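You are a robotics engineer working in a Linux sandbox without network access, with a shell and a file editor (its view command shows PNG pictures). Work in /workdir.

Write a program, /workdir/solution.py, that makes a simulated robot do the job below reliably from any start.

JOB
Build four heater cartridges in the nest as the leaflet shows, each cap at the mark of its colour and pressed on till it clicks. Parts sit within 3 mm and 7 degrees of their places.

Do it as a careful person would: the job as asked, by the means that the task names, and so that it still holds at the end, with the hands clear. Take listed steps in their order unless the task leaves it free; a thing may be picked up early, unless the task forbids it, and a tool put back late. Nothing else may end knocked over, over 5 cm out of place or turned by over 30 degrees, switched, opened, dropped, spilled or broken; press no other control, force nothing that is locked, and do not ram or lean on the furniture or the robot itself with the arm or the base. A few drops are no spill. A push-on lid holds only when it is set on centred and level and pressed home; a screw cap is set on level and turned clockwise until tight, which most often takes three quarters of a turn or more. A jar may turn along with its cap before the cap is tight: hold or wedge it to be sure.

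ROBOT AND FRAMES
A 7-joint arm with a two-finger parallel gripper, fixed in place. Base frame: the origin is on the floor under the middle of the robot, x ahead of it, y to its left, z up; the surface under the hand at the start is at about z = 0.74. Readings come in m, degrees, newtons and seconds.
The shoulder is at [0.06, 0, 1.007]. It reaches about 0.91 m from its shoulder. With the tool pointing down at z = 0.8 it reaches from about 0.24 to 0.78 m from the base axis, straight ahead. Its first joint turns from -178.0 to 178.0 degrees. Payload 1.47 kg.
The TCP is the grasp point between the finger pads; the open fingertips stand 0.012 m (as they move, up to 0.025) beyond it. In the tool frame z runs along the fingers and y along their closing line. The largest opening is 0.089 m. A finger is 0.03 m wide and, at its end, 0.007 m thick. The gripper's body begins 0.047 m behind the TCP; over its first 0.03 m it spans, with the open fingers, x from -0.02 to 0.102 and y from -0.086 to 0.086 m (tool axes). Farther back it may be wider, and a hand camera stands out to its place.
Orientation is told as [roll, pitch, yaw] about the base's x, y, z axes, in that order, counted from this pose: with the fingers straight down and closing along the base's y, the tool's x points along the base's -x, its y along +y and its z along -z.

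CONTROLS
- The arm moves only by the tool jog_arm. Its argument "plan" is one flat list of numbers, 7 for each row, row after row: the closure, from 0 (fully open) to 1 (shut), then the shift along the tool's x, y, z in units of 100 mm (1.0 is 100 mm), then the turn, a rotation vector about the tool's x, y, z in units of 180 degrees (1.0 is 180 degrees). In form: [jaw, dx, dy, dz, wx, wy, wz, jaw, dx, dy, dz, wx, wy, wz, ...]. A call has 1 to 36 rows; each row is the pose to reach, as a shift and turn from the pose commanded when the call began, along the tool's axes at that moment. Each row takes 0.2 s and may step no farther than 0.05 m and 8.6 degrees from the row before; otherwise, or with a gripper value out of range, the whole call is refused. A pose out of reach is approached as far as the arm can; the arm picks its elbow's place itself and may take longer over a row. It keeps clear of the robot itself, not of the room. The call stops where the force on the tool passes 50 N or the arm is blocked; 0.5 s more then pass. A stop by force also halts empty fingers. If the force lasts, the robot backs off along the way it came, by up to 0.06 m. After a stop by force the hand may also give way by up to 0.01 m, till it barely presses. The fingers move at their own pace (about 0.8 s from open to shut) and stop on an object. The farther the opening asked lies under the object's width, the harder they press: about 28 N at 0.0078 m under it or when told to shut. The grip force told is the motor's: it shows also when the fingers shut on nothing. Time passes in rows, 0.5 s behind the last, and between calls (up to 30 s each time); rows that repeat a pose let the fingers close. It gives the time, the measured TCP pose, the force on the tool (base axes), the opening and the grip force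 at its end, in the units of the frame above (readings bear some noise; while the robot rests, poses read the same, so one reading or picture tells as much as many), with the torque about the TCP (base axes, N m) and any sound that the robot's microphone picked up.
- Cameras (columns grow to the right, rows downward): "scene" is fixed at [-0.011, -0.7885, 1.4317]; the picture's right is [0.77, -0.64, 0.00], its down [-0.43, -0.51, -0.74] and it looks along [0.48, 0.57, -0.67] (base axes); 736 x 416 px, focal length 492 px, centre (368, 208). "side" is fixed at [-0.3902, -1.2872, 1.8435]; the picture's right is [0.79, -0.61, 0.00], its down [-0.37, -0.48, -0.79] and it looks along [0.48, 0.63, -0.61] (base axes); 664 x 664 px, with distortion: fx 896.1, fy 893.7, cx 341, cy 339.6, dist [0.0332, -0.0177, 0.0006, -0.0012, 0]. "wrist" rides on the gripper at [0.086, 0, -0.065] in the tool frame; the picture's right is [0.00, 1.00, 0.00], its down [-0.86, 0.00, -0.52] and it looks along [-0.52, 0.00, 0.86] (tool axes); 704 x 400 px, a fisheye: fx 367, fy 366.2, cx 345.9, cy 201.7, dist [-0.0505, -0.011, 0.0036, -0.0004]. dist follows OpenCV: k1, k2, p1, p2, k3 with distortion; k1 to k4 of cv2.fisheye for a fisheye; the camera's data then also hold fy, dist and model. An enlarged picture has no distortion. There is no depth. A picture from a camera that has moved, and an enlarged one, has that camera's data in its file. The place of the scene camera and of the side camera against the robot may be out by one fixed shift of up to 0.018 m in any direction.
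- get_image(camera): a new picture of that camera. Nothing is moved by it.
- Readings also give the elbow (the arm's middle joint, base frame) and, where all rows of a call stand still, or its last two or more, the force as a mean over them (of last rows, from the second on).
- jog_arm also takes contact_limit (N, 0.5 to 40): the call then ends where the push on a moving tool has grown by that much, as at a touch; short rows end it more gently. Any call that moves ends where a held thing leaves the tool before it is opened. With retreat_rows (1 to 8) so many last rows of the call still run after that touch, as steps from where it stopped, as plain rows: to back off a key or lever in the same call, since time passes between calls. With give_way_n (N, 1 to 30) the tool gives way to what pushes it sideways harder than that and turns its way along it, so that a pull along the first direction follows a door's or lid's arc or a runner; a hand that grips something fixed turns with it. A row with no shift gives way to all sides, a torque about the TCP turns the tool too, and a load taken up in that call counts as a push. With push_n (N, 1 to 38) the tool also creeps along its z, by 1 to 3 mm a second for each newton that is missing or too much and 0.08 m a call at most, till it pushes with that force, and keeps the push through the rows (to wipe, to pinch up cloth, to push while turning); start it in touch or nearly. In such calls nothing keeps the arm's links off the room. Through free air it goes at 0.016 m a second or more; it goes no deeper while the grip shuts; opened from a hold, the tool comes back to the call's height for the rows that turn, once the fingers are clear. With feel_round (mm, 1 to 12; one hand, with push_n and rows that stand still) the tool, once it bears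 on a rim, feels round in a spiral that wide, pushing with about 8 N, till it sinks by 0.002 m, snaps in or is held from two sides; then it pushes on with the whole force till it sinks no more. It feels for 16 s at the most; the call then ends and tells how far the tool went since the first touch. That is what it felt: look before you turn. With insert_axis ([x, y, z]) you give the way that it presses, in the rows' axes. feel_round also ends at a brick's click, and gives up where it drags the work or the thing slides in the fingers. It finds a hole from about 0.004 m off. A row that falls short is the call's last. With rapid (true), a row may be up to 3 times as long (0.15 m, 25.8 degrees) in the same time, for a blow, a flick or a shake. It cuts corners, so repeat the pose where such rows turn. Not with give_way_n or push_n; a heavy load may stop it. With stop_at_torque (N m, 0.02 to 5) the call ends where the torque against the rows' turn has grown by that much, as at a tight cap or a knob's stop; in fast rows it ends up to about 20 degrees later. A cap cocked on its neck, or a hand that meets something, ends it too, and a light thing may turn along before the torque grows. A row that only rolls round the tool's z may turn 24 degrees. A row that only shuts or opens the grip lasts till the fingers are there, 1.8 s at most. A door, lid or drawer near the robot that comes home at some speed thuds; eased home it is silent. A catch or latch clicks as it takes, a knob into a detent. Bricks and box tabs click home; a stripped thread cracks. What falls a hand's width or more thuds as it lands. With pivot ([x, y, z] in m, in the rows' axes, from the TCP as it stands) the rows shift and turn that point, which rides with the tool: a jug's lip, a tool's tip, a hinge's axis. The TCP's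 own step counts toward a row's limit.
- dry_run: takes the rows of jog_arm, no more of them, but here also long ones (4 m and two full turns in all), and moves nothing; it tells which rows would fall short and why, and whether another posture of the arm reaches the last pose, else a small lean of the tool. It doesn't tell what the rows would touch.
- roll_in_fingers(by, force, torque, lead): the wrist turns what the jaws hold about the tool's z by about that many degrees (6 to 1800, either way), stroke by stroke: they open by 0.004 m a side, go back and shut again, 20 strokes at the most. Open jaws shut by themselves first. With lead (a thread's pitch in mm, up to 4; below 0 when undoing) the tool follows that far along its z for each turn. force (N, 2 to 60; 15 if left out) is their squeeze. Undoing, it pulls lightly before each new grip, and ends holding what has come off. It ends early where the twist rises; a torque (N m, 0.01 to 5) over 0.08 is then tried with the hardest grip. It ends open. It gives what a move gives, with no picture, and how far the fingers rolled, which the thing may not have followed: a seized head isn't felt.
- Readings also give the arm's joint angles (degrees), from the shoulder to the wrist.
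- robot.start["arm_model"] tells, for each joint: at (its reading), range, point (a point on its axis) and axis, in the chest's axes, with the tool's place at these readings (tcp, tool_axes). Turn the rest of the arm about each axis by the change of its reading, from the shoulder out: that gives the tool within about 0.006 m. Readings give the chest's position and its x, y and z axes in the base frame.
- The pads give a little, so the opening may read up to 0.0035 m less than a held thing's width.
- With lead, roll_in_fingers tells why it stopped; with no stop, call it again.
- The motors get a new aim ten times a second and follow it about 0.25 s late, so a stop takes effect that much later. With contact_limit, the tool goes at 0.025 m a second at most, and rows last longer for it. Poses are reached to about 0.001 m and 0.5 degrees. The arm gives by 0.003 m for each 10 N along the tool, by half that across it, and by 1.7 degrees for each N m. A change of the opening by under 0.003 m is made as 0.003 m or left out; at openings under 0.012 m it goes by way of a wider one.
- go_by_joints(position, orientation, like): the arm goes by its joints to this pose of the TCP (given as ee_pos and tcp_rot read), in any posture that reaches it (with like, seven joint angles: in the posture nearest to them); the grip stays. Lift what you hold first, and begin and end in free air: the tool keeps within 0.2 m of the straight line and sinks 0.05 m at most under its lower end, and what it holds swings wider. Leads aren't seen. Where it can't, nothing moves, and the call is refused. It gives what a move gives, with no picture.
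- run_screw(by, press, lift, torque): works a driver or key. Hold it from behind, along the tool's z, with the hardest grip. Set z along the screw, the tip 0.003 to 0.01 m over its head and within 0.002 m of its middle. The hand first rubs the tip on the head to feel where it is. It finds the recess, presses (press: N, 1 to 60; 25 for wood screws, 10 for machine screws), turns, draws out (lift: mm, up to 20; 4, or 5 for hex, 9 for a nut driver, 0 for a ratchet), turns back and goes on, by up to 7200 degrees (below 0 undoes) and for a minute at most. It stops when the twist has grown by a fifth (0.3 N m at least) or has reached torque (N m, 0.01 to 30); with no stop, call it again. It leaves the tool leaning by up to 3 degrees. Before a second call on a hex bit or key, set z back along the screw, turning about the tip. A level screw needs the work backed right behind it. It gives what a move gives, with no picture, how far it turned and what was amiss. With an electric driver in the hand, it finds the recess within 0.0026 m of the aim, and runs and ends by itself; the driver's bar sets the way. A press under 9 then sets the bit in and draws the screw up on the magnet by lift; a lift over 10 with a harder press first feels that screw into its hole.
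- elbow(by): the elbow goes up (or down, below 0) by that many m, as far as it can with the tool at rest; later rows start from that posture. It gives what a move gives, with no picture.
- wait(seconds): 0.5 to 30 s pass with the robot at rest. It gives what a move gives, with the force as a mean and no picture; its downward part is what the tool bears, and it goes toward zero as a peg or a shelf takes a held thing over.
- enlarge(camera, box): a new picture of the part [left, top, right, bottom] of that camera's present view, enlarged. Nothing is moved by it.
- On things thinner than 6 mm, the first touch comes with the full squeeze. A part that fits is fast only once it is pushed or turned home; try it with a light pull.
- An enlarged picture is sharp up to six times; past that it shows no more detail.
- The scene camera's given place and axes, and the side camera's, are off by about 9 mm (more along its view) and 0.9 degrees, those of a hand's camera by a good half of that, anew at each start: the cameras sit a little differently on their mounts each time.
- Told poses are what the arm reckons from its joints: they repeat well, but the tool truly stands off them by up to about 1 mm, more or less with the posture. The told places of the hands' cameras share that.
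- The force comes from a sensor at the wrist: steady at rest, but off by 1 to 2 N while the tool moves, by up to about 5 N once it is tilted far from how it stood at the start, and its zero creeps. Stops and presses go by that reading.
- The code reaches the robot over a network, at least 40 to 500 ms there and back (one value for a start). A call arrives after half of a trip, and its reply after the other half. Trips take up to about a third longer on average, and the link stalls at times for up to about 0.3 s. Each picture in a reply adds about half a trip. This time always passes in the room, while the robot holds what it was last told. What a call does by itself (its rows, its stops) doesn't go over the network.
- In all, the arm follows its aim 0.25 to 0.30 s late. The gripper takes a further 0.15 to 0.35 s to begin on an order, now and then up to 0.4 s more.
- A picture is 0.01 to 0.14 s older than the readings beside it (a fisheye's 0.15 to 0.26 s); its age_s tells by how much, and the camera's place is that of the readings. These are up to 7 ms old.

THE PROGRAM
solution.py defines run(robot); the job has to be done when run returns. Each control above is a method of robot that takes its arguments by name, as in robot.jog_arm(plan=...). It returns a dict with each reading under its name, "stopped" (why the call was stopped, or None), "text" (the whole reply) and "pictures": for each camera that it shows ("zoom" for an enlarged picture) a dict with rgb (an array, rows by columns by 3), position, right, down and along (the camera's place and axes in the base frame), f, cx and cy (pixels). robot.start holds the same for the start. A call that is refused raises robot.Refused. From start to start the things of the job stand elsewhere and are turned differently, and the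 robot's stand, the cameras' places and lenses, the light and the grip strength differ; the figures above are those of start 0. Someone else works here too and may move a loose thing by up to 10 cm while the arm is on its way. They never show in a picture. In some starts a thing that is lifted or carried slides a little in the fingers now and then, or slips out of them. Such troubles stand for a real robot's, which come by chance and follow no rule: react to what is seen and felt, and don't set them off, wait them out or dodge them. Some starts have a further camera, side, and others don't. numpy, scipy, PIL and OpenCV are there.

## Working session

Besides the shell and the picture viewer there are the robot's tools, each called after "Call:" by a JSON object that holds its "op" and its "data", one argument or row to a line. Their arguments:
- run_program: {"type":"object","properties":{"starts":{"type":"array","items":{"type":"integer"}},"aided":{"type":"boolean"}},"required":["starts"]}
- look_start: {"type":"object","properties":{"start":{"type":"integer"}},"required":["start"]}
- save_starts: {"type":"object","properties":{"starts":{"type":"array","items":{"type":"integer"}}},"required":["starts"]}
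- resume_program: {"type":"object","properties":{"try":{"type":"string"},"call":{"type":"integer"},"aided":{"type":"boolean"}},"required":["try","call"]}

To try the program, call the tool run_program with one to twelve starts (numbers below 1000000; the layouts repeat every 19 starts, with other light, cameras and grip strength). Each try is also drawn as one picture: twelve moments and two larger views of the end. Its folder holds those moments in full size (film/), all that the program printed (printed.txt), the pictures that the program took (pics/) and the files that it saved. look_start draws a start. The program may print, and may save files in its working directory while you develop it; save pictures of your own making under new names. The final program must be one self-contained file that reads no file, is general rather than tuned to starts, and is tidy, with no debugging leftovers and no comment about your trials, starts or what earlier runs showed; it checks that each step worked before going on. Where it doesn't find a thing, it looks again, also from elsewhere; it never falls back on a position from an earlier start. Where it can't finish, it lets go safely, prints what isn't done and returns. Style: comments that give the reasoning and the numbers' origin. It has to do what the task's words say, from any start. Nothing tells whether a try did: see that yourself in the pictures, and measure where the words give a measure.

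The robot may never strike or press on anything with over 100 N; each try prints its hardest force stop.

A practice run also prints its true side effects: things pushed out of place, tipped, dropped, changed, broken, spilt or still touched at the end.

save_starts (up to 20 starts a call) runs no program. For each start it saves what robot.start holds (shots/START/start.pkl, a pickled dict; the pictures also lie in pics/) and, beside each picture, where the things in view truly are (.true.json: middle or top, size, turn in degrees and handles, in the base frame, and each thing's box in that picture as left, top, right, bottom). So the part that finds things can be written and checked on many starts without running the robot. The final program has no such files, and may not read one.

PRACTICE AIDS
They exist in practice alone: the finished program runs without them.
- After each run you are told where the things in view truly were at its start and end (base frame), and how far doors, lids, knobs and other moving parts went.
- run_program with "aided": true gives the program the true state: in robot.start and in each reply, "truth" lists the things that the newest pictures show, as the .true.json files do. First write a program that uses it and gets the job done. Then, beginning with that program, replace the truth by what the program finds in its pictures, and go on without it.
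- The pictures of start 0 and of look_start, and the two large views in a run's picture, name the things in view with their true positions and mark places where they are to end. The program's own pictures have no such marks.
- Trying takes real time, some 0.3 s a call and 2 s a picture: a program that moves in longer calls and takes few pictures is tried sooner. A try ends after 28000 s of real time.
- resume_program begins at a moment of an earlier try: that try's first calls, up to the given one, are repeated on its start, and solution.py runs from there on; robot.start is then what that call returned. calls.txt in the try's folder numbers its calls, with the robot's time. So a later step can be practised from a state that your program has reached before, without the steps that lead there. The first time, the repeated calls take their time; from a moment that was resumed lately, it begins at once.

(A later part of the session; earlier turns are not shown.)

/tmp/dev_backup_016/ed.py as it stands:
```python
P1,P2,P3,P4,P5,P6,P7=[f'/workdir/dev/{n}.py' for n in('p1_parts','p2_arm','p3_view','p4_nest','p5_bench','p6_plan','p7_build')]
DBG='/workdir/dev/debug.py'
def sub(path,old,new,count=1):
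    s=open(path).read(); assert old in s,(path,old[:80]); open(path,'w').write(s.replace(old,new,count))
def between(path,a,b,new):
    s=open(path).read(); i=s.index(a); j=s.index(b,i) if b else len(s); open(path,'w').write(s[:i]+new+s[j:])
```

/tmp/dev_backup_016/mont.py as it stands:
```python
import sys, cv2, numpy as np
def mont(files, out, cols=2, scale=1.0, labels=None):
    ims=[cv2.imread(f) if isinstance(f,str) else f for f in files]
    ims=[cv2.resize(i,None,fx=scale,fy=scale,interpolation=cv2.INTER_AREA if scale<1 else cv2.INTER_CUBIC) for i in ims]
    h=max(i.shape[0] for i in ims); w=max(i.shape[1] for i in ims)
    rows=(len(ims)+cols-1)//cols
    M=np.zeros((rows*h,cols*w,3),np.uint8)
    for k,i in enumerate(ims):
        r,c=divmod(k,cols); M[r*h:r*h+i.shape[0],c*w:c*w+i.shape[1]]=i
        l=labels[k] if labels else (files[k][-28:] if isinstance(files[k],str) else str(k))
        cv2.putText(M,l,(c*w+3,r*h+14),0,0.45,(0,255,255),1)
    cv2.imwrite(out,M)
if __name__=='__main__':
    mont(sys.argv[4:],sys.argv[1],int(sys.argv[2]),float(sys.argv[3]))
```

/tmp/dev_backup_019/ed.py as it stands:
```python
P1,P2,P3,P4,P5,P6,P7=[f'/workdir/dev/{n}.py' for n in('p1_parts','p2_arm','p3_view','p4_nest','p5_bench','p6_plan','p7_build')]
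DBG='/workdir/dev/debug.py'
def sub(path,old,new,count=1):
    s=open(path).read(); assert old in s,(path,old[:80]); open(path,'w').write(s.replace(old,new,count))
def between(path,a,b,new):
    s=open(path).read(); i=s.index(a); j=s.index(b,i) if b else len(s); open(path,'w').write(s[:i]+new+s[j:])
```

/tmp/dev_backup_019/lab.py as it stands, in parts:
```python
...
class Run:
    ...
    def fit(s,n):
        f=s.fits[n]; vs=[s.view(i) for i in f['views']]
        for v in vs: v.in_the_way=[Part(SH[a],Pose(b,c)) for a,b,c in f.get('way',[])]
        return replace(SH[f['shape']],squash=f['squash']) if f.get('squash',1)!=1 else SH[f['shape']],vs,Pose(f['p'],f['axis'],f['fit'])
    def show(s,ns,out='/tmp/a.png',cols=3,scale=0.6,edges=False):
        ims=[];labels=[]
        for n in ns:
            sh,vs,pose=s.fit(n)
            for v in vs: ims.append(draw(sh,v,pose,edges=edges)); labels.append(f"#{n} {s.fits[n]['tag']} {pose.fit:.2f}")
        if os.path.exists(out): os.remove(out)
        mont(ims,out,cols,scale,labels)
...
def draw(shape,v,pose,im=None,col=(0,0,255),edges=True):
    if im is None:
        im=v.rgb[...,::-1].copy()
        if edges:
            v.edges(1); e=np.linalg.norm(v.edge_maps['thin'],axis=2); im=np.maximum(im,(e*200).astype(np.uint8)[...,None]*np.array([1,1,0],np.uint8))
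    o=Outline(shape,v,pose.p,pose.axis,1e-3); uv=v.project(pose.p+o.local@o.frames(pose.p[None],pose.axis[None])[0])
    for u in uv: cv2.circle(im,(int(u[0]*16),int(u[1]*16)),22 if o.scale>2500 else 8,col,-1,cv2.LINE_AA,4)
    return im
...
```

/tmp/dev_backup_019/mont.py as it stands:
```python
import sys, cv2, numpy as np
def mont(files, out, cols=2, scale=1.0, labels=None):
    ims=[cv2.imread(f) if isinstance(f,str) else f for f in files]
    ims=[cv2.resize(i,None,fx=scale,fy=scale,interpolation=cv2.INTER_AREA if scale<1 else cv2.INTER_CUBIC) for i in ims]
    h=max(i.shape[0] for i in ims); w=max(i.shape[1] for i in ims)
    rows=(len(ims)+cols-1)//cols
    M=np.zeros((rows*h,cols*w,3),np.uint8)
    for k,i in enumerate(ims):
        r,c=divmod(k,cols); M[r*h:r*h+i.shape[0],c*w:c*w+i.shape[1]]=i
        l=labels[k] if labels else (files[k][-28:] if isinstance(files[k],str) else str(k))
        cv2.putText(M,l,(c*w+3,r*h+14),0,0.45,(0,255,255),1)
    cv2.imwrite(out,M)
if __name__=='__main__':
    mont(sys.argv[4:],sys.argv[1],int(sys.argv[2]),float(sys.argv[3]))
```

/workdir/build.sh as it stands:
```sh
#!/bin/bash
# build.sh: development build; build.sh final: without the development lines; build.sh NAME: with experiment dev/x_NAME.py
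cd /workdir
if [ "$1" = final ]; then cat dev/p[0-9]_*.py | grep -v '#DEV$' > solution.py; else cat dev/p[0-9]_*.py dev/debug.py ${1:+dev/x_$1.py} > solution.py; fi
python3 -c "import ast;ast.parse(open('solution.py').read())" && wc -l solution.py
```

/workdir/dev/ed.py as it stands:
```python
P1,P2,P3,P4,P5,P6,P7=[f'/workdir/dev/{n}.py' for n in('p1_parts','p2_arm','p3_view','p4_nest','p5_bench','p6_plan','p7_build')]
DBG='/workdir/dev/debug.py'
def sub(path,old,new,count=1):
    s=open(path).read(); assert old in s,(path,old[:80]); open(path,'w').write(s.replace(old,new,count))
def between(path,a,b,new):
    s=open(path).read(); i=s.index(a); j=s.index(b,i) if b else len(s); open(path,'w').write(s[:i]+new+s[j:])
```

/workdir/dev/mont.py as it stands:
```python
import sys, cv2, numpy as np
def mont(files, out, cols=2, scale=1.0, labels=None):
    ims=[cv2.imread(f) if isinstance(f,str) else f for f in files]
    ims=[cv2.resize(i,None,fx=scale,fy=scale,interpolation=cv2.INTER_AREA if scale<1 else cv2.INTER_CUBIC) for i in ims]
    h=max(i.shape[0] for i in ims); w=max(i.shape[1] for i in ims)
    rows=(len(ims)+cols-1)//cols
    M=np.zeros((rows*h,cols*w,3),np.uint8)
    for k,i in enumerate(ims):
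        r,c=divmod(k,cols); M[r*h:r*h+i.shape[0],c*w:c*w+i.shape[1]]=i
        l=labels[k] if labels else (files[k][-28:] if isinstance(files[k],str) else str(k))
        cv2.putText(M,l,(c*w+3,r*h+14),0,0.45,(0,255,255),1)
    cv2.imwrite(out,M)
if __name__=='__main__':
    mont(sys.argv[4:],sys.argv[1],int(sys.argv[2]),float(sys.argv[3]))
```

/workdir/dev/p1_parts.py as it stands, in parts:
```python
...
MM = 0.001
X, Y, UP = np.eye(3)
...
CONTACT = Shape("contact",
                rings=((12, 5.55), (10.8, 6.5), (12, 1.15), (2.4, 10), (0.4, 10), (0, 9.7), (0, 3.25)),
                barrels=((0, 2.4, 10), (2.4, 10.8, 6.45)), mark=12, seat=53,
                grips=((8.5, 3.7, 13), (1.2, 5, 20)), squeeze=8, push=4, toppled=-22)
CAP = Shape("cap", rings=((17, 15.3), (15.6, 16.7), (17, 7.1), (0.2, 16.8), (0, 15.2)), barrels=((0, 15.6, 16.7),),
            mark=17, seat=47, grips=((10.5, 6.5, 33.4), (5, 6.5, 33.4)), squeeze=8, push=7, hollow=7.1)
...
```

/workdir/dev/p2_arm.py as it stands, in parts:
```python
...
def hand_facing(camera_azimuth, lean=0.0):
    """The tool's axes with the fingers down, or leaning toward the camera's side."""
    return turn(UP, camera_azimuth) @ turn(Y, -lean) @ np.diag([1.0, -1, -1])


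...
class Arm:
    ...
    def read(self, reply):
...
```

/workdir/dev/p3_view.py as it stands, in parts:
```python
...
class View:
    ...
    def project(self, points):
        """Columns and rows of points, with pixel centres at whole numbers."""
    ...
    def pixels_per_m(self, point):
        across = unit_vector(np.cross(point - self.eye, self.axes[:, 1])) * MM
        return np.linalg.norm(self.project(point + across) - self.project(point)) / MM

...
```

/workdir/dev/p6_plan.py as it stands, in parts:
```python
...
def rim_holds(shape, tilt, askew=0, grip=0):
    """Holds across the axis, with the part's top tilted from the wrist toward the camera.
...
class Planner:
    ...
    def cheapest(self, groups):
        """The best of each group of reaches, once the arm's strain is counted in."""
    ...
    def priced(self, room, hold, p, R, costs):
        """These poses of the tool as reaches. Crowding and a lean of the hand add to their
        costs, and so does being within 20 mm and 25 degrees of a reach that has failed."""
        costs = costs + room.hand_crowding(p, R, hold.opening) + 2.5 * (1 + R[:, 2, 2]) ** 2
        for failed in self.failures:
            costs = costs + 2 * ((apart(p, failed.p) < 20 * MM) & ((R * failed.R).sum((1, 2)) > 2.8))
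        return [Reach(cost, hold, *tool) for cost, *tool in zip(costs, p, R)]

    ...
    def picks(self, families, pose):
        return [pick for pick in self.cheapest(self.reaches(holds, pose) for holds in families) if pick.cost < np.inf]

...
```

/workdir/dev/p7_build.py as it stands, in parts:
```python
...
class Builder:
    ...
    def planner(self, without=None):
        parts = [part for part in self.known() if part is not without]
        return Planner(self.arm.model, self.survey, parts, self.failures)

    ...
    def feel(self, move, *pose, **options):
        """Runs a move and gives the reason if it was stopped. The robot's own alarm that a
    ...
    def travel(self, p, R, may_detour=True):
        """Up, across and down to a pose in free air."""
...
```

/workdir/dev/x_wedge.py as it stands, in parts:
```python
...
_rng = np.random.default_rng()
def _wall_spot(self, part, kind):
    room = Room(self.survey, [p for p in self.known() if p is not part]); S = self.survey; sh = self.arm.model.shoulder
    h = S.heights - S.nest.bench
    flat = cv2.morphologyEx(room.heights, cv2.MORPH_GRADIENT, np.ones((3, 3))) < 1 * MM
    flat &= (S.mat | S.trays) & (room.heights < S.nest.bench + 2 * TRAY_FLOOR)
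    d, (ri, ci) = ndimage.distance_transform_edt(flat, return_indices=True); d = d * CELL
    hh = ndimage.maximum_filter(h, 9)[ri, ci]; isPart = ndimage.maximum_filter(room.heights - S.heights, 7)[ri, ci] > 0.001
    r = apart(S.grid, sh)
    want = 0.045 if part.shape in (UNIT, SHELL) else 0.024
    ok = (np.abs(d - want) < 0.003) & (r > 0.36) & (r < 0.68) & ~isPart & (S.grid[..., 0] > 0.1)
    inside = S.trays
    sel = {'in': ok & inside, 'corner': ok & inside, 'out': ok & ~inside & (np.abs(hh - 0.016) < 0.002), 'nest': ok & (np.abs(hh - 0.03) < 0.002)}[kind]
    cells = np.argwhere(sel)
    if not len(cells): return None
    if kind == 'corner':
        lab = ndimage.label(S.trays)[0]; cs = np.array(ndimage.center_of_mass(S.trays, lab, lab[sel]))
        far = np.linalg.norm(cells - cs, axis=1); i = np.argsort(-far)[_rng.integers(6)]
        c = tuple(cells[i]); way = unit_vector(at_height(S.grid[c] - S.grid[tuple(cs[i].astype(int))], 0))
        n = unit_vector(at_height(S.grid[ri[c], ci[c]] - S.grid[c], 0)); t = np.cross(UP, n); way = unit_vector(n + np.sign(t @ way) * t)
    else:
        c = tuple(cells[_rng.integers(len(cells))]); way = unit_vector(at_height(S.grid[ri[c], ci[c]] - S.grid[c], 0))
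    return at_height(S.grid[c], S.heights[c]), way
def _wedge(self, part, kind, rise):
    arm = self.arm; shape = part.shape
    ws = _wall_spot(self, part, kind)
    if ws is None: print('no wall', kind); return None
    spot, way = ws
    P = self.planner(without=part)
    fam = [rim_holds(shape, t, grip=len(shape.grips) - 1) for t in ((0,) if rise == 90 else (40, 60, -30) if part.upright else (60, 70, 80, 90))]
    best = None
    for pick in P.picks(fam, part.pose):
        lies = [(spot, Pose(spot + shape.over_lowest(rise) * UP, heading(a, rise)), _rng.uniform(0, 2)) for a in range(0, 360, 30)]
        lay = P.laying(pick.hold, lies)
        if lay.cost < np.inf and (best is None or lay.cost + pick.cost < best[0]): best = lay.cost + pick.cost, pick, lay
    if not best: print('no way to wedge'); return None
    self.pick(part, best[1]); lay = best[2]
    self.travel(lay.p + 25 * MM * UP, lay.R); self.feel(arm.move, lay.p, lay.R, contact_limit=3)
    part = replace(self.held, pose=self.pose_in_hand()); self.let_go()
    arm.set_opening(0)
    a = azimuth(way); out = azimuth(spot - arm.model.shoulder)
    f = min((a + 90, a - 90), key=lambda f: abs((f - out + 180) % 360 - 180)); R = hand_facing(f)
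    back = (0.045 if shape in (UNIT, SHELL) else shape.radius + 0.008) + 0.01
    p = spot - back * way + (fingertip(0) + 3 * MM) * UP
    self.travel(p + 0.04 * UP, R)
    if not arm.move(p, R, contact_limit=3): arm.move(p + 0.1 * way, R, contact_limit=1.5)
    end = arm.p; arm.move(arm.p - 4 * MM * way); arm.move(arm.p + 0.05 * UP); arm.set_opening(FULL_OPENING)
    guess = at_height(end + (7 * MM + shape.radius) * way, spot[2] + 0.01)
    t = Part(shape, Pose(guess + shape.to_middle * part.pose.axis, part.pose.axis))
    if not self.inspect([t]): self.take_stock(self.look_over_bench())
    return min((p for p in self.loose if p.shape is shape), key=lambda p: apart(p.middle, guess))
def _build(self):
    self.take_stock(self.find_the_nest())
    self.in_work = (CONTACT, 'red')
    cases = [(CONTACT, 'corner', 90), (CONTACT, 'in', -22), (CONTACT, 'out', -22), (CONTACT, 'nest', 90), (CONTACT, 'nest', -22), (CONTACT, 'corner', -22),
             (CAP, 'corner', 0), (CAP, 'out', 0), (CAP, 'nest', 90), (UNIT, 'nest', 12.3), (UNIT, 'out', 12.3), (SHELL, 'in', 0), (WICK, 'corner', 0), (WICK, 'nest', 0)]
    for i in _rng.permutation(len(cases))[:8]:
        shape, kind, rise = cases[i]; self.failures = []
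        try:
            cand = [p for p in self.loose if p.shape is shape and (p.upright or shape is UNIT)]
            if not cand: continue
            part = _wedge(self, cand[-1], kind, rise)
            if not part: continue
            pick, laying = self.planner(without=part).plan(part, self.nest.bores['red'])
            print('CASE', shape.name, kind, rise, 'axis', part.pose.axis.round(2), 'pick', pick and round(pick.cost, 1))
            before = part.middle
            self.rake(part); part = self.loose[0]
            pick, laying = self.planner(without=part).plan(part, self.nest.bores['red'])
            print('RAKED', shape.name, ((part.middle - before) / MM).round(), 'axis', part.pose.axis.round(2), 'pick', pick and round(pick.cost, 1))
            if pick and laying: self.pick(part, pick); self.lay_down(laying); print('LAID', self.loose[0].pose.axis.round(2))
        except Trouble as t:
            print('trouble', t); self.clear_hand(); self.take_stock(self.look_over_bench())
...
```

```bash
cd /workdir && rm -f /tmp/a.png && python3 - <<'EOF' 2>&1 | grep -v Warn
exec(open('/workdir/dev/lab.py').read())
r=Run('021_start0'); r.show([10,11,12,13],cols=4,scale=0.45)
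EOF
```

```text
(no output)
```

View /tmp/a.png

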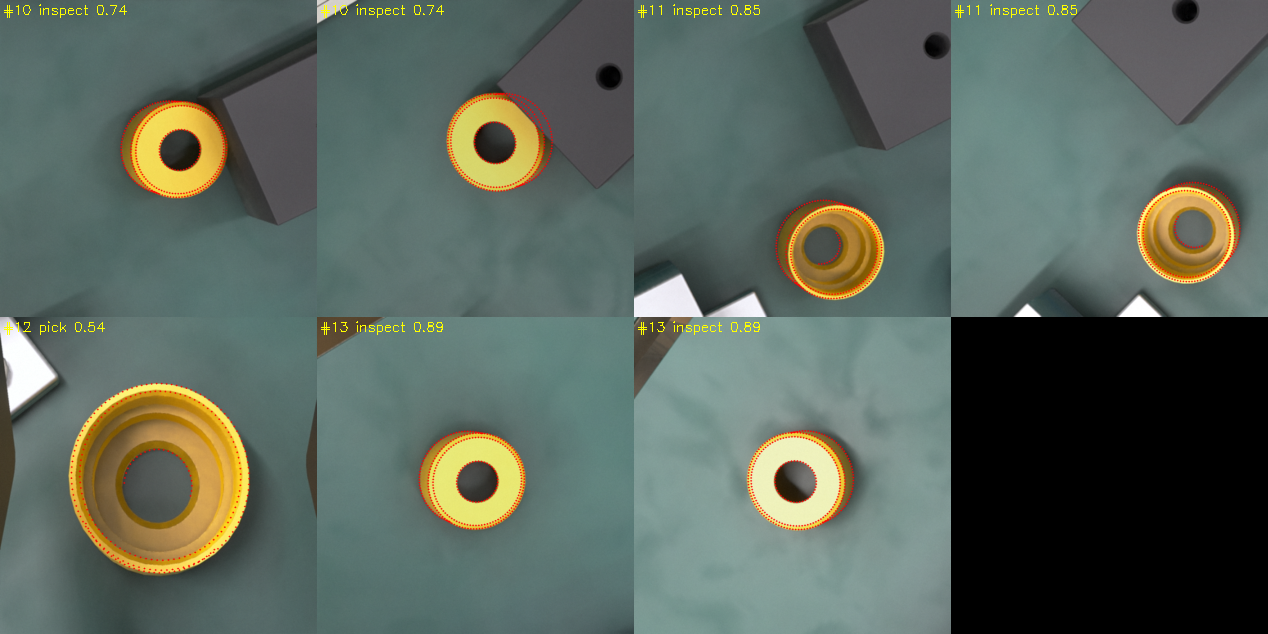

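```bash
cd /workdir && python3 - <<'EOF'
exec(open('/workdir/dev/ed.py').read())
W='/workdir/dev/x_wedge.py'
between(W,"    ws = _wall_spot(self, part, kind)","    part = replace(self.held","""    P = self.planner(without=part)
    pick = P.picks([rim_holds(shape, 0)], part.pose)[0]
    for _ in range(12):
        ws = _wall_spot(self, part, kind)
        if ws is None: print('no wall', kind); return None
        spot, way = ws
        R = np.array([hand_facing(a, 0 if rise == 90 else 56) for a in _rng.permutation(np.arange(0, 360, 15))])
        p = spot + (shape.below + (3 if rise == 90 else 9) * MM) * UP - R @ pick.hold.p
        lay = P.cheapest([P.priced(P.room, pick.hold, p, R, _rng.uniform(0, 1, len(R)))])[0]
        if lay.cost < np.inf: break
    else: print('no way to wedge'); return None
    self.pick(part, pick)
    self.travel(lay.p + 25 * MM * UP, lay.R); self.feel(arm.move, lay.p, lay.R, contact_limit=3)
""")
sub(W,"else 0.024","else 0.018 + shape_r(part)")
sub(W,"def _wall_spot","def shape_r(part): return part.shape.radius\ndef _wall_spot")
between(W,"    cases = [","    for i in","""    cases = [(CONTACT, 'corner', 90), (CONTACT, 'in', -22), (CONTACT, 'out', -22), (CONTACT, 'nest', 90), (CONTACT, 'nest', -22), (CONTACT, 'corner', -22),
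             (CONTACT, 'out', -22), (CAP, 'corner', 0), (CAP, 'out', 0), (CAP, 'nest', 0)]
""")
sub(W,"shape.radius + 0.008) + 0.01","shape.radius + 0.012) + 0.012")
sub(W,"cand[-1]","cand[_rng.integers(len(cand))]")
EOF
./build.sh wedge
```

```text
2011 solution.py
```

Call:
{"op": "run_program", "data": {
  "starts": [1,3,7,13],
  "aided": true
}}

```text
start 1: the program ran to its end; ended at 1264 s after 823 calls; force stops 0; side effects: none; picture: runs/022_start1/film.png
truly, at the start (base frame, m): large shell middle [0.219, 0.612, 0.775], turned -58.0 degrees; large wick middle [0.154, 0.572, 0.766], turned -58.0 degrees; large unit middle [0.451, 0.423, 0.75], turned -60.0 degrees; brass contact middle [0.505, 0.045, 0.75], turned -31.0 degrees; large shell middle [0.25, 0.568, 0.775], turned -58.0 degrees; large wick middle [0.179, 0.524, 0.766], turned -58.0 degrees; large unit middle [0.65, 0.317, 0.75], turned -144.0 degrees; brass contact middle [0.547, 0.011, 0.75], turned -31.0 degrees; large shell middle [0.272, 0.518, 0.775], turned -58.0 degrees; large wick middle [0.205, 0.477, 0.766], turned -58.0 degrees; large unit middle [0.571, 0.383, 0.75], turned 139.0 degrees; brass contact middle [0.596, -0.012, 0.75], turned -31.0 degrees; large shell middle [0.306, 0.475, 0.775], turned -58.0 degrees; large wick middle [0.239, 0.434, 0.766], turned -58.0 degrees; large unit middle [0.577, 0.257, 0.75], turned 58.0 degrees; brass contact middle [0.643, -0.039, 0.75], turned -31.0 degrees
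truly, at the end (base frame, m): large shell middle [0.214, 0.609, 0.775], turned -58.0 degrees; large wick middle [0.148, 0.569, 0.766], turned -59.0 degrees; large unit middle [0.451, 0.423, 0.75], turned -60.0 degrees; brass contact middle [0.34, 0.332, 0.746], turned -52.0 degrees; large shell middle [0.245, 0.565, 0.775], turned -58.0 degrees; large wick middle [0.173, 0.52, 0.766], turned -58.0 degrees; large unit middle [0.65, 0.317, 0.75], turned -144.0 degrees; brass contact middle [0.632, 0.164, 0.746], turned 19.0 degrees; large shell middle [0.267, 0.515, 0.775], turned -58.0 degrees; large wick middle [0.2, 0.474, 0.766], turned -58.0 degrees; large unit middle [0.571, 0.383, 0.75], turned 139.0 degrees; brass contact middle [0.551, 0.193, 0.75], turned 116.0 degrees; large shell middle [0.301, 0.473, 0.775], turned -58.0 degrees; large wick middle [0.235, 0.431, 0.766], turned -58.0 degrees; large unit middle [0.577, 0.257, 0.75], turned 58.0 degrees; brass contact middle [0.712, -0.154, 0.746], turned -91.0 degrees
4 Not done: the green cartridge lacks its shell, wick, unit, contact, cap.
Not done: the blue cartridge lacks its shell, wick, unit, contact, cap. [1004s cpu 180s 491 MB]

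start 3: the program ran to its end; ended at 1279 s after 760 calls; force stops 0; side effects: none; picture: runs/022_start3/film.png
truly, at the start (base frame, m): large shell middle [0.443, 0.326, 0.775], turned -93.0 degrees; large wick middle [0.367, 0.33, 0.766], turned -93.0 degrees; large unit middle [0.691, -0.358, 0.75], turned 158.0 degrees; brass contact middle [0.276, -0.244, 0.75], turned -92.0 degrees; large shell middle [0.443, 0.272, 0.775], turned -93.0 degrees; large wick middle [0.36, 0.276, 0.766], turned -93.0 degrees; large unit middle [0.447, -0.544, 0.75], turned -132.0 degrees; brass contact middle [0.267, -0.298, 0.75], turned -92.0 degrees; large shell middle [0.434, 0.218, 0.775], turned -93.0 degrees; large wick middle [0.355, 0.222, 0.766], turned -93.0 degrees; large unit middle [0.292, 0.006, 0.75], turned -52.0 degrees; brass contact middle [0.27, -0.352, 0.75], turned -92.0 degrees; large shell middle [0.437, 0.164, 0.775], turned -93.0 degrees; large wick middle [0.359, 0.168, 0.766], turned -93.0 degrees; large unit middle [0.606, -0.325, 0.75], turned 54.0 degrees; brass contact middle [0.269, -0.406, 0.75], turned -92.0 degrees
truly, at the end (base frame, m): large shell middle [0.443, 0.326, 0.775], turned -93.0 degrees; large wick middle [0.367, 0.33, 0.766], turned -93.0 degrees; large unit middle [0.691, -0.358, 0.75], turned 158.0 degrees; brass contact middle [0.344, 0.47, 0.746], turned 171.0 degrees; large shell middle [0.443, 0.272, 0.775], turned -93.0 degrees; large wick middle [0.36, 0.276, 0.766], turned -93.0 degrees; large unit middle [0.447, -0.544, 0.75], turned -132.0 degrees; brass contact middle [0.483, -0.128, 0.746], turned 54.0 degrees; large shell middle [0.434, 0.218, 0.775], turned -93.0 degrees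; large wick middle [0.355, 0.222, 0.766], turned -93.0 degrees; large unit middle [0.292, 0.006, 0.75], turned -52.0 degrees; brass contact middle [0.435, -0.426, 0.746], turned -30.0 degrees; large shell middle [0.437, 0.164, 0.775], turned -93.0 degrees; large wick middle [0.359, 0.168, 0.766], turned -93.0 degrees; large unit middle [0.606, -0.325, 0.75], turned 54.0 degrees; brass contact middle [0.277, -0.547, 0.746], turned -160.0 degrees
4 Not done: the green cartridge lacks its shell, wick, unit, contact, cap.
Not done: the blue cartridge lacks its shell, wick, unit, contact, cap. [994s cpu 175s 521 MB]

start 7: the program ran to its end; ended at 352 s after 217 calls; force stops 0; side effects: none; picture: runs/022_start7/film.png
truly, at the start (base frame, m): large shell middle [0.493, 0.322, 0.775], turned -77.0 degrees; large wick middle [0.418, 0.305, 0.766], turned -77.0 degrees; large unit middle [0.375, -0.037, 0.75], turned 20.0 degrees; brass contact middle [0.385, -0.324, 0.75], turned -87.0 degrees; large shell middle [0.507, 0.27, 0.775], turned -77.0 degrees; large wick middle [0.426, 0.252, 0.766], turned -77.0 degrees; large unit middle [0.264, -0.399, 0.749], turned 85.0 degrees; brass contact middle [0.38, -0.378, 0.75], turned -87.0 degrees; large shell middle [0.512, 0.216, 0.775], turned -77.0 degrees; large wick middle [0.435, 0.199, 0.766], turned -77.0 degrees; large unit middle [0.605, -0.028, 0.75], turned 73.0 degrees; brass contact middle [0.388, -0.432, 0.75], turned -87.0 degrees; large shell middle [0.53, 0.164, 0.775], turned -77.0 degrees; large wick middle [0.454, 0.147, 0.766], turned -77.0 degrees; large unit middle [0.59, -0.215, 0.75], turned -110.0 degrees; brass contact middle [0.391, -0.486, 0.75], turned -87.0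 degrees
truly, at the end (base frame, m): large shell middle [0.493, 0.322, 0.775], turned -77.0 degrees; large wick middle [0.418, 0.305, 0.766], turned -77.0 degrees; large unit middle [0.375, -0.037, 0.75], turned 20.0 degrees; brass contact middle [0.338, -0.272, 0.746], turned 46.0 degrees; large shell middle [0.507, 0.27, 0.775], turned -77.0 degrees; large wick middle [0.426, 0.252, 0.766], turned -77.0 degrees; large unit middle [0.264, -0.399, 0.749], turned 85.0 degrees; brass contact middle [0.386, -0.379, 0.75], turned -89.0 degrees; large shell middle [0.512, 0.216, 0.775], turned -77.0 degrees; large wick middle [0.435, 0.199, 0.766], turned -77.0 degrees; large unit middle [0.605, -0.028, 0.75], turned 73.0 degrees; brass contact middle [0.391, -0.433, 0.75], turned -89.0 degrees; large shell middle [0.53, 0.164, 0.775], turned -77.0 degrees; large wick middle [0.454, 0.147, 0.766], turned -77.0 degrees; large unit middle [0.59, -0.215, 0.75], turned -110.0 degrees; brass contact middle [0.394, -0.487, 0.75], turned -89.0 degrees
5 Not done: the green cartridge lacks its shell, wick, unit, contact, cap.
Not done: the blue cartridge lacks its shell, wick, unit, contact, cap. [298s cpu 49s 412 MB]

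start 13: the program ran to its end; ended at 1139 s after 786 calls; force stops 0; side effects: none; picture: runs/022_start13/film.png
truly, at the start (base frame, m): large shell middle [0.433, 0.169, 0.775], turned -84.0 degrees; large wick middle [0.357, 0.161, 0.766], turned -84.0 degrees; large unit middle [0.586, -0.038, 0.75], turned -104.0 degrees; brass contact middle [0.321, -0.379, 0.75], turned -87.0 degrees; large shell middle [0.442, 0.116, 0.775], turned -84.0 degrees; large wick middle [0.358, 0.107, 0.766], turned -84.0 degrees; large unit middle [0.495, -0.449, 0.75], turned 31.0 degrees; brass contact middle [0.316, -0.434, 0.75], turned -87.0 degrees; large shell middle [0.44, 0.061, 0.775], turned -84.0 degrees; large wick middle [0.362, 0.053, 0.766], turned -84.0 degrees; large unit middle [0.551, -0.284, 0.75], turned -46.0 degrees; brass contact middle [0.324, -0.487, 0.75], turned -87.0 degrees; large shell middle [0.452, 0.008, 0.775], turned -84.0 degrees; large wick middle [0.375, 0.0, 0.766], turned -84.0 degrees; large unit middle [0.655, -0.506, 0.75], turned 85.0 degrees; brass contact middle [0.328, -0.541, 0.75], turned -87.0 degrees
truly, at the end (base frame, m): large shell middle [0.432, 0.167, 0.775], turned -84.0 degrees; large wick middle [0.356, 0.159, 0.766], turned -84.0 degrees; large unit middle [0.586, -0.038, 0.75], turned -104.0 degrees; brass contact middle [0.421, -0.208, 0.746], turned 58.0 degrees; large shell middle [0.441, 0.114, 0.775], turned -84.0 degrees; large wick middle [0.358, 0.105, 0.766], turned -84.0 degrees; large unit middle [0.494, -0.45, 0.75], turned 31.0 degrees; brass contact middle [0.251, -0.315, 0.75], turned -110.0 degrees; large shell middle [0.44, 0.059, 0.775], turned -84.0 degrees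; large wick middle [0.362, 0.051, 0.766], turned -84.0 degrees; large unit middle [0.551, -0.284, 0.75], turned -46.0 degrees; brass contact middle [0.487, 0.22, 0.746], turned -75.0 degrees; large shell middle [0.452, 0.006, 0.775], turned -84.0 degrees; large wick middle [0.374, -0.002, 0.766], turned -84.0 degrees; large unit middle [0.655, -0.506, 0.75], turned 85.0 degrees; brass contact middle [0.381, -0.256, 0.746], turned 30.0 degrees
4 Not done: the green cartridge lacks its shell, wick, unit, contact, cap.
Not done: the blue cartridge lacks its shell, wick, unit, contact, cap. [989s cpu 197s 524 MB]
```

```bash
cd /workdir && for s in 1 3 7 13; do echo == $s; grep -E "CASE|RAKED|LAID|trouble|^no |^rake|STOP|heard|    edge|Stopped" runs/022_start$s/log.txt | cut -c1-150 | awk '/    edge/{printf "%s ", $2; e=1; next} {if(e) print ""; e=0; print}'; done
```

```text
== 1
CASE cap nest 0 axis [ 0.71  0.71 -0.04] pick None
rake cap at [0.4055 0.3335 0.7675] [ 0.71  0.71 -0.04] way [-0.77 -0.64  0.  ] cost 2.8 lean 25 facing 30 depth 42
19.0 19.0 19.1 19.0 19.0 19.1 19.2 17.1 15.4 13.2 11.4 
RAKED cap [-0.  0.  0.] axis [0.71 0.71 0.04] pick None
CASE contact out -22 axis [ 0.01 -0.09 -1.  ] pick 2.5
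rake contact at [ 0.7135 -0.13    0.7387] [ 0.01 -0.09 -1.  ] way [-0.17 -0.98  0.  ] cost -0.7 lean 25 facing -90 depth 20
8.8 9.5 9.9 10.4 10.6 11.1 11.5 11.4 11.7 12.2 12.5 
RAKED contact [ -3. -28.  -0.] axis [-0.02 -0.07 -1.  ] pick 3.0
trouble the contact is not in the fingers
CASE contact nest -22 axis [-0.01  0.11 -0.99] pick 0.5
rake contact at [0.3444 0.3316 0.7388] [-0.01  0.11 -0.99] way [-0.94  0.34  0.  ] cost -1.1 lean 25 facing 150 depth 21
7.8 8.7 9.5 
RAKED contact [-4.  2. -0.] axis [-0.02  0.1  -0.99] pick 4.5
trouble the contact is no longer where it was seen
CASE contact out -22 axis [-0.03  0.07 -1.  ] pick 4.0
rake contact at [0.6331 0.1627 0.7386] [-0.03  0.07 -1.  ] way [-0.77  0.64  0.  ] cost 0.2 lean 25 facing -30 depth 20
16.5 15.1 12.7 12.8 12.8 12.8 11.8 9.9 8.0 6.0 4.7 
RAKED contact [-2.  2.  0.] axis [-0.02  0.11 -0.99] pick 4.1
trouble the contact is no longer where it was seen
CASE cap out 0 axis [-0. -0. -1.] pick 2.8
rake cap at [0.3599 0.567  0.7379] [-0. -0. -1.] way [ 0.5  -0.87  0.  ] cost 0.3 lean 25 facing 120 depth 24
6.9 5.6 6.6 3.5 3.9 4.1 4.1 4.4 3.2 3.8 4.5 
RAKED cap [ 24. -38.   0.] axis [-0. -0. -1.] pick 3.0
LAID [ 0.49 -0.87 -0.  ]
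CASE contact in -22 axis [ 0.1  -0.04  0.99] pick 0.0
rake contact at [ 0.6335 -0.0273  0.7563] [ 0.1  -0.04  0.99] way [-0.94  0.34  0.  ] cost -1.6 lean 25 facing 0 depth 21
4.5 4.4 4.7 4.9 4.3 4.6 4.4 4.8 4.5 4.7 4.8 
RAKED contact [-38.   2.  -1.] axis [0. 0. 1.] pick 0.0
CASE contact corner -22 axis [0. 0. 1.] pick None
rake contact at [0.5279 0.1307 0.7553] [0. 0. 1.] way [ 0.5  -0.87  0.  ] cost -1.3 lean 25 facing -60 depth 19
8.8 9.1 9.0 9.2 9.1 9.4 9.6 9.6 9.6 9.7 9.7 
RAKED contact [ 20. -36.   0.] axis [0. 0. 1.] pick 0.0
CASE contact corner 90 axis [0. 0. 1.] pick None
rake contact at [0.5287 0.1585 0.7513] [0. 0. 1.] way [0.5  0.87 0.  ] cost 2.4 lean 25 facing 60 depth 19
12.7 12.7 12.8 12.9 12.8 12.7 13.0 12.9 12.9 13.0 13.1 
RAKED contact [22. 35.  0.] axis [0. 0. 1.] pick 0.0
== 3
CASE cap nest 0 axis [0. 0. 1.] pick 0.5
rake cap at [ 0.5313 -0.432   0.7571] [0. 0. 1.] way [0.5  0.87 0.  ] cost 1.2 lean 25 facing -90 depth 24
9.6 9.7 10.9 12.5 13.4 14.4 15.2 16.2 14.2 4.1 4.7 
RAKED cap [10. 40.  0.] axis [0. 0. 1.] pick 0.5
CASE contact in -22 axis [-0.03  0.17 -0.98] pick 3.6
rake contact at [ 0.3601 -0.3676  0.7441] [-0.03  0.17 -0.98] way [-0.94  0.34  0.  ] cost -1.3 lean 25 facing -30 depth 22
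6.4 5.0 4.0 4.0 4.2 4.1 4.2 4.0 4.5 4.1 4.1 
RAKED contact [-36.  18.  -0.] axis [-0.04  0.14 -0.99] pick 2.9
trouble the arm was stopped on its way: the arm fell short
CASE contact out -22 axis [ 0.07  0.09 -0.99] pick 2.2
rake contact at [ 0.4147 -0.46    0.7397] [ 0.07  0.09 -0.99] way [0.5  0.87 0.  ] cost -1.0 lean 25 facing -120 depth 21
4.5 4.4 4.6 4.4 4.5 4.5 4.6 4.4 4.8 4.9 4.5 
RAKED contact [20. 34. -1.] axis [-0. -0. -1.] pick 3.4
trouble the contact is not in the fingers
CASE contact nest 90 axis [0. 0. 1.] pick 0.0
rake contact at [ 0.4582 -0.2156  0.7521] [0. 0. 1.] way [-0.5  -0.87  0.  ] cost -1.2 lean 25 facing 60 depth 19
4.2 4.5 4.8 4.5 4.5 4.5 4.9 4.8 3.9 3.8 3.6 
RAKED contact [-20. -37.   0.] axis [0. 0. 1.] pick 0.0
CASE contact corner 90 axis [0. 0. 1.] pick 0.0
rake contact at [ 0.2475 -0.4197  0.7561] [0. 0. 1.] way [0.17 0.98 0.  ] cost -0.9 lean 25 facing -90 depth 19
4.7 4.9 4.7 4.6 4.7 4.6 4.5 4.5 4.7 4.6 4.6 
RAKED contact [ 2. 40.  0.] axis [0. 0. 1.] pick 0.0
CASE contact nest -22 axis [-0.07 -0.1  -0.99] pick 1.8
rake contact at [ 0.4814 -0.1302  0.7397] [-0.07 -0.1  -0.99] way [ 0.17 -0.98  0.  ] cost 0.8 lean 25 facing -60 depth 21
20.3 18.0 17.8 
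RAKED contact [ 0.  0. -0.] axis [-0.05 -0.1  -0.99] pick 1.8
trouble the contact is no longer where it was seen
CASE cap corner 0 axis [-0. -0. -1.] pick 3.0
rake cap at [ 0.3229 -0.401   0.7427] [-0. -0. -1.] way [-0.17  0.98  0.  ] cost -1.6 lean 25 facing -90 depth 24
4.1 4.0 4.1 4.2 4.1 4.1 3.9 4.1 4.4 4.4 4.3 
RAKED cap [-1. 46.  0.] axis [-0. -0. -1.] pick 3.2
LAID [ 1.   -0.01 -0.  ]
trouble the arm did not get to where it was sent
== 7
CASE contact out -22 axis [ 0.07 -0.09  0.99] pick None
rake contact at [ 0.3386 -0.2736  0.7525] [ 0.07 -0.09  0.99] way [0.17 0.98 0.  ] cost 0.6 lean 25 facing -90 depth 21
16.3 16.5 16.6 14.3 12.5 11.5 9.6 7.7 6.2 5.0 4.2 
trouble the contact did not come along with the fingers
Stopped, as the arm did not get to where it was sent
== 13
CASE cap nest 0 axis [-0. -0. -1.] pick 3.0
rake cap at [ 0.657  -0.4166  0.7383] [-0. -0. -1.] way [-0.5   0.87  0.  ] cost 1.2 lean 25 facing -60 depth 24
7.0 8.3 4.9 5.4 4.6 4.7 2.9 4.3 3.3 3.6 4.0 
RAKED cap [-23.  41.   0.] axis [-0. -0. -1.] pick 4.3
LAID [ 0.87 -0.49 -0.01]
CASE contact out -22 axis [ 0.19 -0.11 -0.97] pick 2.8
rake contact at [0.49   0.2211 0.74  ] [ 0.19 -0.11 -0.97] way [0.5  0.87 0.  ] cost -1.2 lean 25 facing 60 depth 22
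16.7 16.6 16.8 12.7 12.7 4.9 4.8 4.0 4.2 4.1 4.1 
RAKED contact [-1. -1. -0.] axis [-0.07 -0.1   0.99] pick None
CASE contact corner 90 axis [0. 0. 1.] pick None
rake contact at [ 0.2989 -0.5681  0.7557] [0. 0. 1.] way [0.5  0.87 0.  ] cost -0.6 lean 25 facing -120 depth 19
7.8 6.4 5.0 5.0 4.1 4.4 4.3 4.3 4.5 4.2 4.2 
RAKED contact [20. 34.  0.] axis [0. 0. 1.] pick 0.0
CASE contact out -22 axis [0. 0. 1.] pick 0.0
rake contact at [ 0.4018 -0.291   0.7517] [0. 0. 1.] way [-0.5   0.87  0.  ] cost -2.6 lean 25 facing -60 depth 19
6.0 4.0 3.5 3.2 3.2 3.1 3.6 3.2 3.4 3.3 3.7 
RAKED contact [-20.  35.   0.] axis [0. 0. 1.] pick 0.0
CASE cap out 0 axis [-0. -0. -1.] pick 3.5
rake cap at [ 0.3466 -0.2602  0.7383] [-0. -0. -1.] way [-1.  0.  0.] cost -1.2 lean 25 facing 0 depth 24
8.4 6.4 7.6 4.3 4.9 5.0 5.2 4.2 3.4 4.0 3.9 
RAKED cap [-46.  -1.   0.] axis [-0. -0. -1.] pick 3.6
LAID [ 0.87 -0.49 -0.  ]
CASE contact nest -22 axis [-0. -0. -1.] pick 0.3
rake contact at [ 0.4223 -0.2478  0.7385] [-0. -0. -1.] way [-0.17  0.98  0.  ] cost -0.9 lean 25 facing -90 depth 19
3.9 3.9 4.3 3.5 3.8 4.0 3.9 4.4 4.5 3.6 4.0 
RAKED contact [-1. 40.  0.] axis [-0.    0.06 -1.  ] pick 0.0
trouble the fingers met something 5 mm short of the contact
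CASE contact corner -22 axis [0. 0. 1.] pick None
rake contact at [ 0.2539 -0.3568  0.7517] [0. 0. 1.] way [-0.17  0.98  0.  ] cost 3.9 lean 25 facing -90 depth 19
4.1 4.2 4.3 4.8 4.3 4.2 4.2 4.6 4.5 5.0 4.4 
RAKED contact [-3. 42.  0.] axis [0. 0. 1.] pick 0.0
trouble the fingers met something 7 mm short of the contact
```

```bash
cd /workdir && grep -E "#[0-9]+ .*contact|CASE|RAKED|trouble|grip" runs/022_start1/log.txt | cut -c1-130 | sed -n 1,34p; grep -E "#[0-9]+ .*contact|CASE|RAKED|trouble|grip" runs/022_start7/log.txt | cut -c1-130;  grep -E "#[0-9]+ .*contact|CASE|RAKED|trouble|grip" runs/022_start13/log.txt | cut -c1-130 | tail -32
```

```text
    grip 33.1 27.1 f [-0.02 -0.29  0.33]
CASE cap nest 0 axis [ 0.71  0.71 -0.04] pick None
RAKED cap [-0.  0.  0.] axis [0.71 0.71 0.04] pick None
  #8 t229 pick contact fit 0.97 p [ 0.6429 -0.0391  0.7556] off-vertical 0.0 
    grip 12.7 18.1 f [0.1  0.22 0.23]
  #9 t271 inspect contact fit 0.57 p [ 0.7135 -0.13    0.7387] off-vertical 174.7 
CASE contact out -22 axis [ 0.01 -0.09 -1.  ] pick 2.5
  #10 t310 inspect contact fit 0.59 p [ 0.7102 -0.1581  0.7386] off-vertical 175.6 
RAKED contact [ -3. -28.  -0.] axis [-0.02 -0.07 -1.  ] pick 3.0
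  #11 t323 pick contact fit 0.50 p [ 0.7086 -0.1586  0.7386] off-vertical 172.7 
    grip 12.3 0.2 f [-0.33 -0.43  0.64]
trouble the contact is not in the fingers
  #13 t402 inspect contact fit 0.62 p [ 0.712  -0.1541  0.7381] off-vertical 180.0 
  #14 t413 pick contact fit 0.90 p [0.5051 0.0457 0.7563] off-vertical 0.0 
    grip 12.7 17.3 f [-0.13  0.15  0.82]
  #15 t458 inspect contact fit 0.57 p [0.3444 0.3316 0.7388] off-vertical 173.6 
CASE contact nest -22 axis [-0.01  0.11 -0.99] pick 0.5
  #16 t489 inspect contact fit 0.58 p [0.3404 0.3332 0.7387] off-vertical 174.3 
RAKED contact [-4.  2. -0.] axis [-0.02  0.1  -0.99] pick 4.5
  #17 t503 pick contact fit 0.37 p [0.3404 0.3326 0.7387] off-vertical 174.2 
trouble the contact is no longer where it was seen
  #18 t567 inspect contact fit 0.57 p [0.3399 0.3328 0.7387] off-vertical 174.9 
  #19 t576 pick contact fit 0.96 p [0.5477 0.0113 0.7562] off-vertical 0.0 
    grip 12.7 20.0 f [0.26 0.36 0.66]
  #20 t615 inspect contact fit 0.58 p [0.6331 0.1627 0.7386] off-vertical 175.3 
CASE contact out -22 axis [-0.03  0.07 -1.  ] pick 4.0
  #21 t665 inspect contact fit 0.59 p [0.6315 0.1654 0.7388] off-vertical 173.6 
RAKED contact [-2.  2.  0.] axis [-0.02  0.11 -0.99] pick 4.1
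  #22 t677 pick contact fit 0.45 p [0.6352 0.1656 0.7388] off-vertical 158.3 
trouble the contact is no longer where it was seen
  #23 t744 inspect contact fit 0.61 p [0.632  0.1632 0.7386] off-vertical 175.2 
    grip 32.8 27.3 f [0.03 0.01 0.43]
CASE cap out 0 axis [-0. -0. -1.] pick 2.8
RAKED cap [ 24. -38.   0.] axis [-0. -0. -1.] pick 3.0
  #5 t143 pick contact fit 0.93 p [ 0.385  -0.3249  0.756 ] off-vertical 0.0 
    grip 12.9 21.7 f [ 0.01 -0.09  0.34]
  #6 t192 inspect contact fit 0.57 p [ 0.3386 -0.2736  0.7525] off-vertical 6.4 
CASE contact out -22 axis [ 0.07 -0.09  0.99] pick None
  #7 t250 inspect contact fit 0.44 p [ 0.3383 -0.2702  0.7397] off-vertical 167.5 
trouble the contact did not come along with the fingers
  #10 t341 inspect contact fit 0.85 p [ 0.3863 -0.3797  0.7554] off-vertical 0.0 
RAKED contact [20. 34.  0.] axis [0. 0. 1.] pick 0.0
  #17 t464 pick contact fit 0.97 p [ 0.3188 -0.5343  0.7563] off-vertical 0.0 
    grip 12.7 19.6 f [ 0.18  0.04 -0.15]
  #18 t501 inspect contact fit 0.90 p [ 0.4018 -0.291   0.7517] off-vertical 0.0 
CASE contact out -22 axis [0. 0. 1.] pick 0.0
  #19 t533 inspect contact fit 0.92 p [ 0.3815 -0.2559  0.7517] off-vertical 0.0 
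RAKED contact [-20.  35.   0.] axis [0. 0. 1.] pick 0.0
    grip 32.4 27.8 f [ 0.24  0.12 -0.26]
CASE cap out 0 axis [-0. -0. -1.] pick 3.5
RAKED cap [-46.  -1.   0.] axis [-0. -0. -1.] pick 3.6
    grip 32.4 27.8 f [ 0.25  0.04 -0.2 ]
  #25 t669 pick contact fit 0.96 p [ 0.3213 -0.3795  0.7567] off-vertical 0.0 
    grip 12.7 21.8 f [0.25 0.06 0.07]
  #26 t706 inspect contact fit 0.73 p [ 0.3825 -0.2571  0.7392] off-vertical 173.6 
  #28 t773 inspect contact fit 0.67 p [ 0.3815 -0.256   0.7385] off-vertical 180.0 
  #29 t783 inspect contact fit 0.67 p [ 0.4223 -0.2478  0.7385] off-vertical 180.0 
  #30 t793 inspect contact fit 0.52 p [0.4883 0.2216 0.7389] off-vertical 176.8 
CASE contact nest -22 axis [-0. -0. -1.] pick 0.3
  #32 t846 inspect contact fit 0.61 p [ 0.4213 -0.2073  0.7389] off-vertical 176.3 
RAKED contact [-1. 40.  0.] axis [-0.    0.06 -1.  ] pick 0.0
  #33 t856 pick contact fit 0.45 p [ 0.4222 -0.2094  0.7389] off-vertical 161.0 
trouble the fingers met something 5 mm short of the contact
  #36 t936 inspect contact fit 0.67 p [ 0.4211 -0.2079  0.7385] off-vertical 180.0 
  #37 t946 pick contact fit 0.96 p [ 0.3169 -0.4337  0.7567] off-vertical 0.0 
    grip 12.7 17.6 f [ 0.15 -0.08  0.14]
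  #38 t990 inspect contact fit 0.78 p [ 0.2539 -0.3568  0.7517] off-vertical 0.0 
CASE contact corner -22 axis [0. 0. 1.] pick None
  #39 t1026 inspect contact fit 0.66 p [ 0.2513 -0.3148  0.7517] off-vertical 0.0 
RAKED contact [-3. 42.  0.] axis [0. 0. 1.] pick 0.0
  #40 t1035 pick contact fit 0.89 p [ 0.2518 -0.3154  0.7567] off-vertical 0.0 
trouble the fingers met something 7 mm short of the contact
  #45 t1135 inspect contact fit 0.67 p [ 0.2514 -0.3152  0.7557] off-vertical 0.0 
```

```bash
cd /workdir && rm -f /tmp/a.png && python3 - <<'EOF' 2>&1 | grep -v Warn
exec(open('/workdir/dev/lab.py').read())
ims=[];lab=[]
for run,ns in (('022_start1',[10,11,17,21,22]),('022_start7',[6,7]),('022_start13',[33,40])):
    r=Run(run)
    for n in ns:
        sh,vs,pose=r.fit(n)
        for v in vs[:2]:
            im=draw(sh,v,pose,edges=False); c=v.project(pose.p-0.006*pose.axis); h=int(v.pixels_per_m(pose.p)*0.024)
            im=cv2.getRectSubPix(im,(2*h,2*h),(float(c[0]),float(c[1]))); ims.append(cv2.resize(im,(500,500))); lab.append(f'{run[4:]} #{n} {r.fits[n]["tag"]} {pose.fit:.2f}')
mont(ims,'/tmp/a.png',5,0.6,lab)
EOF
```

```text
(no output)
```

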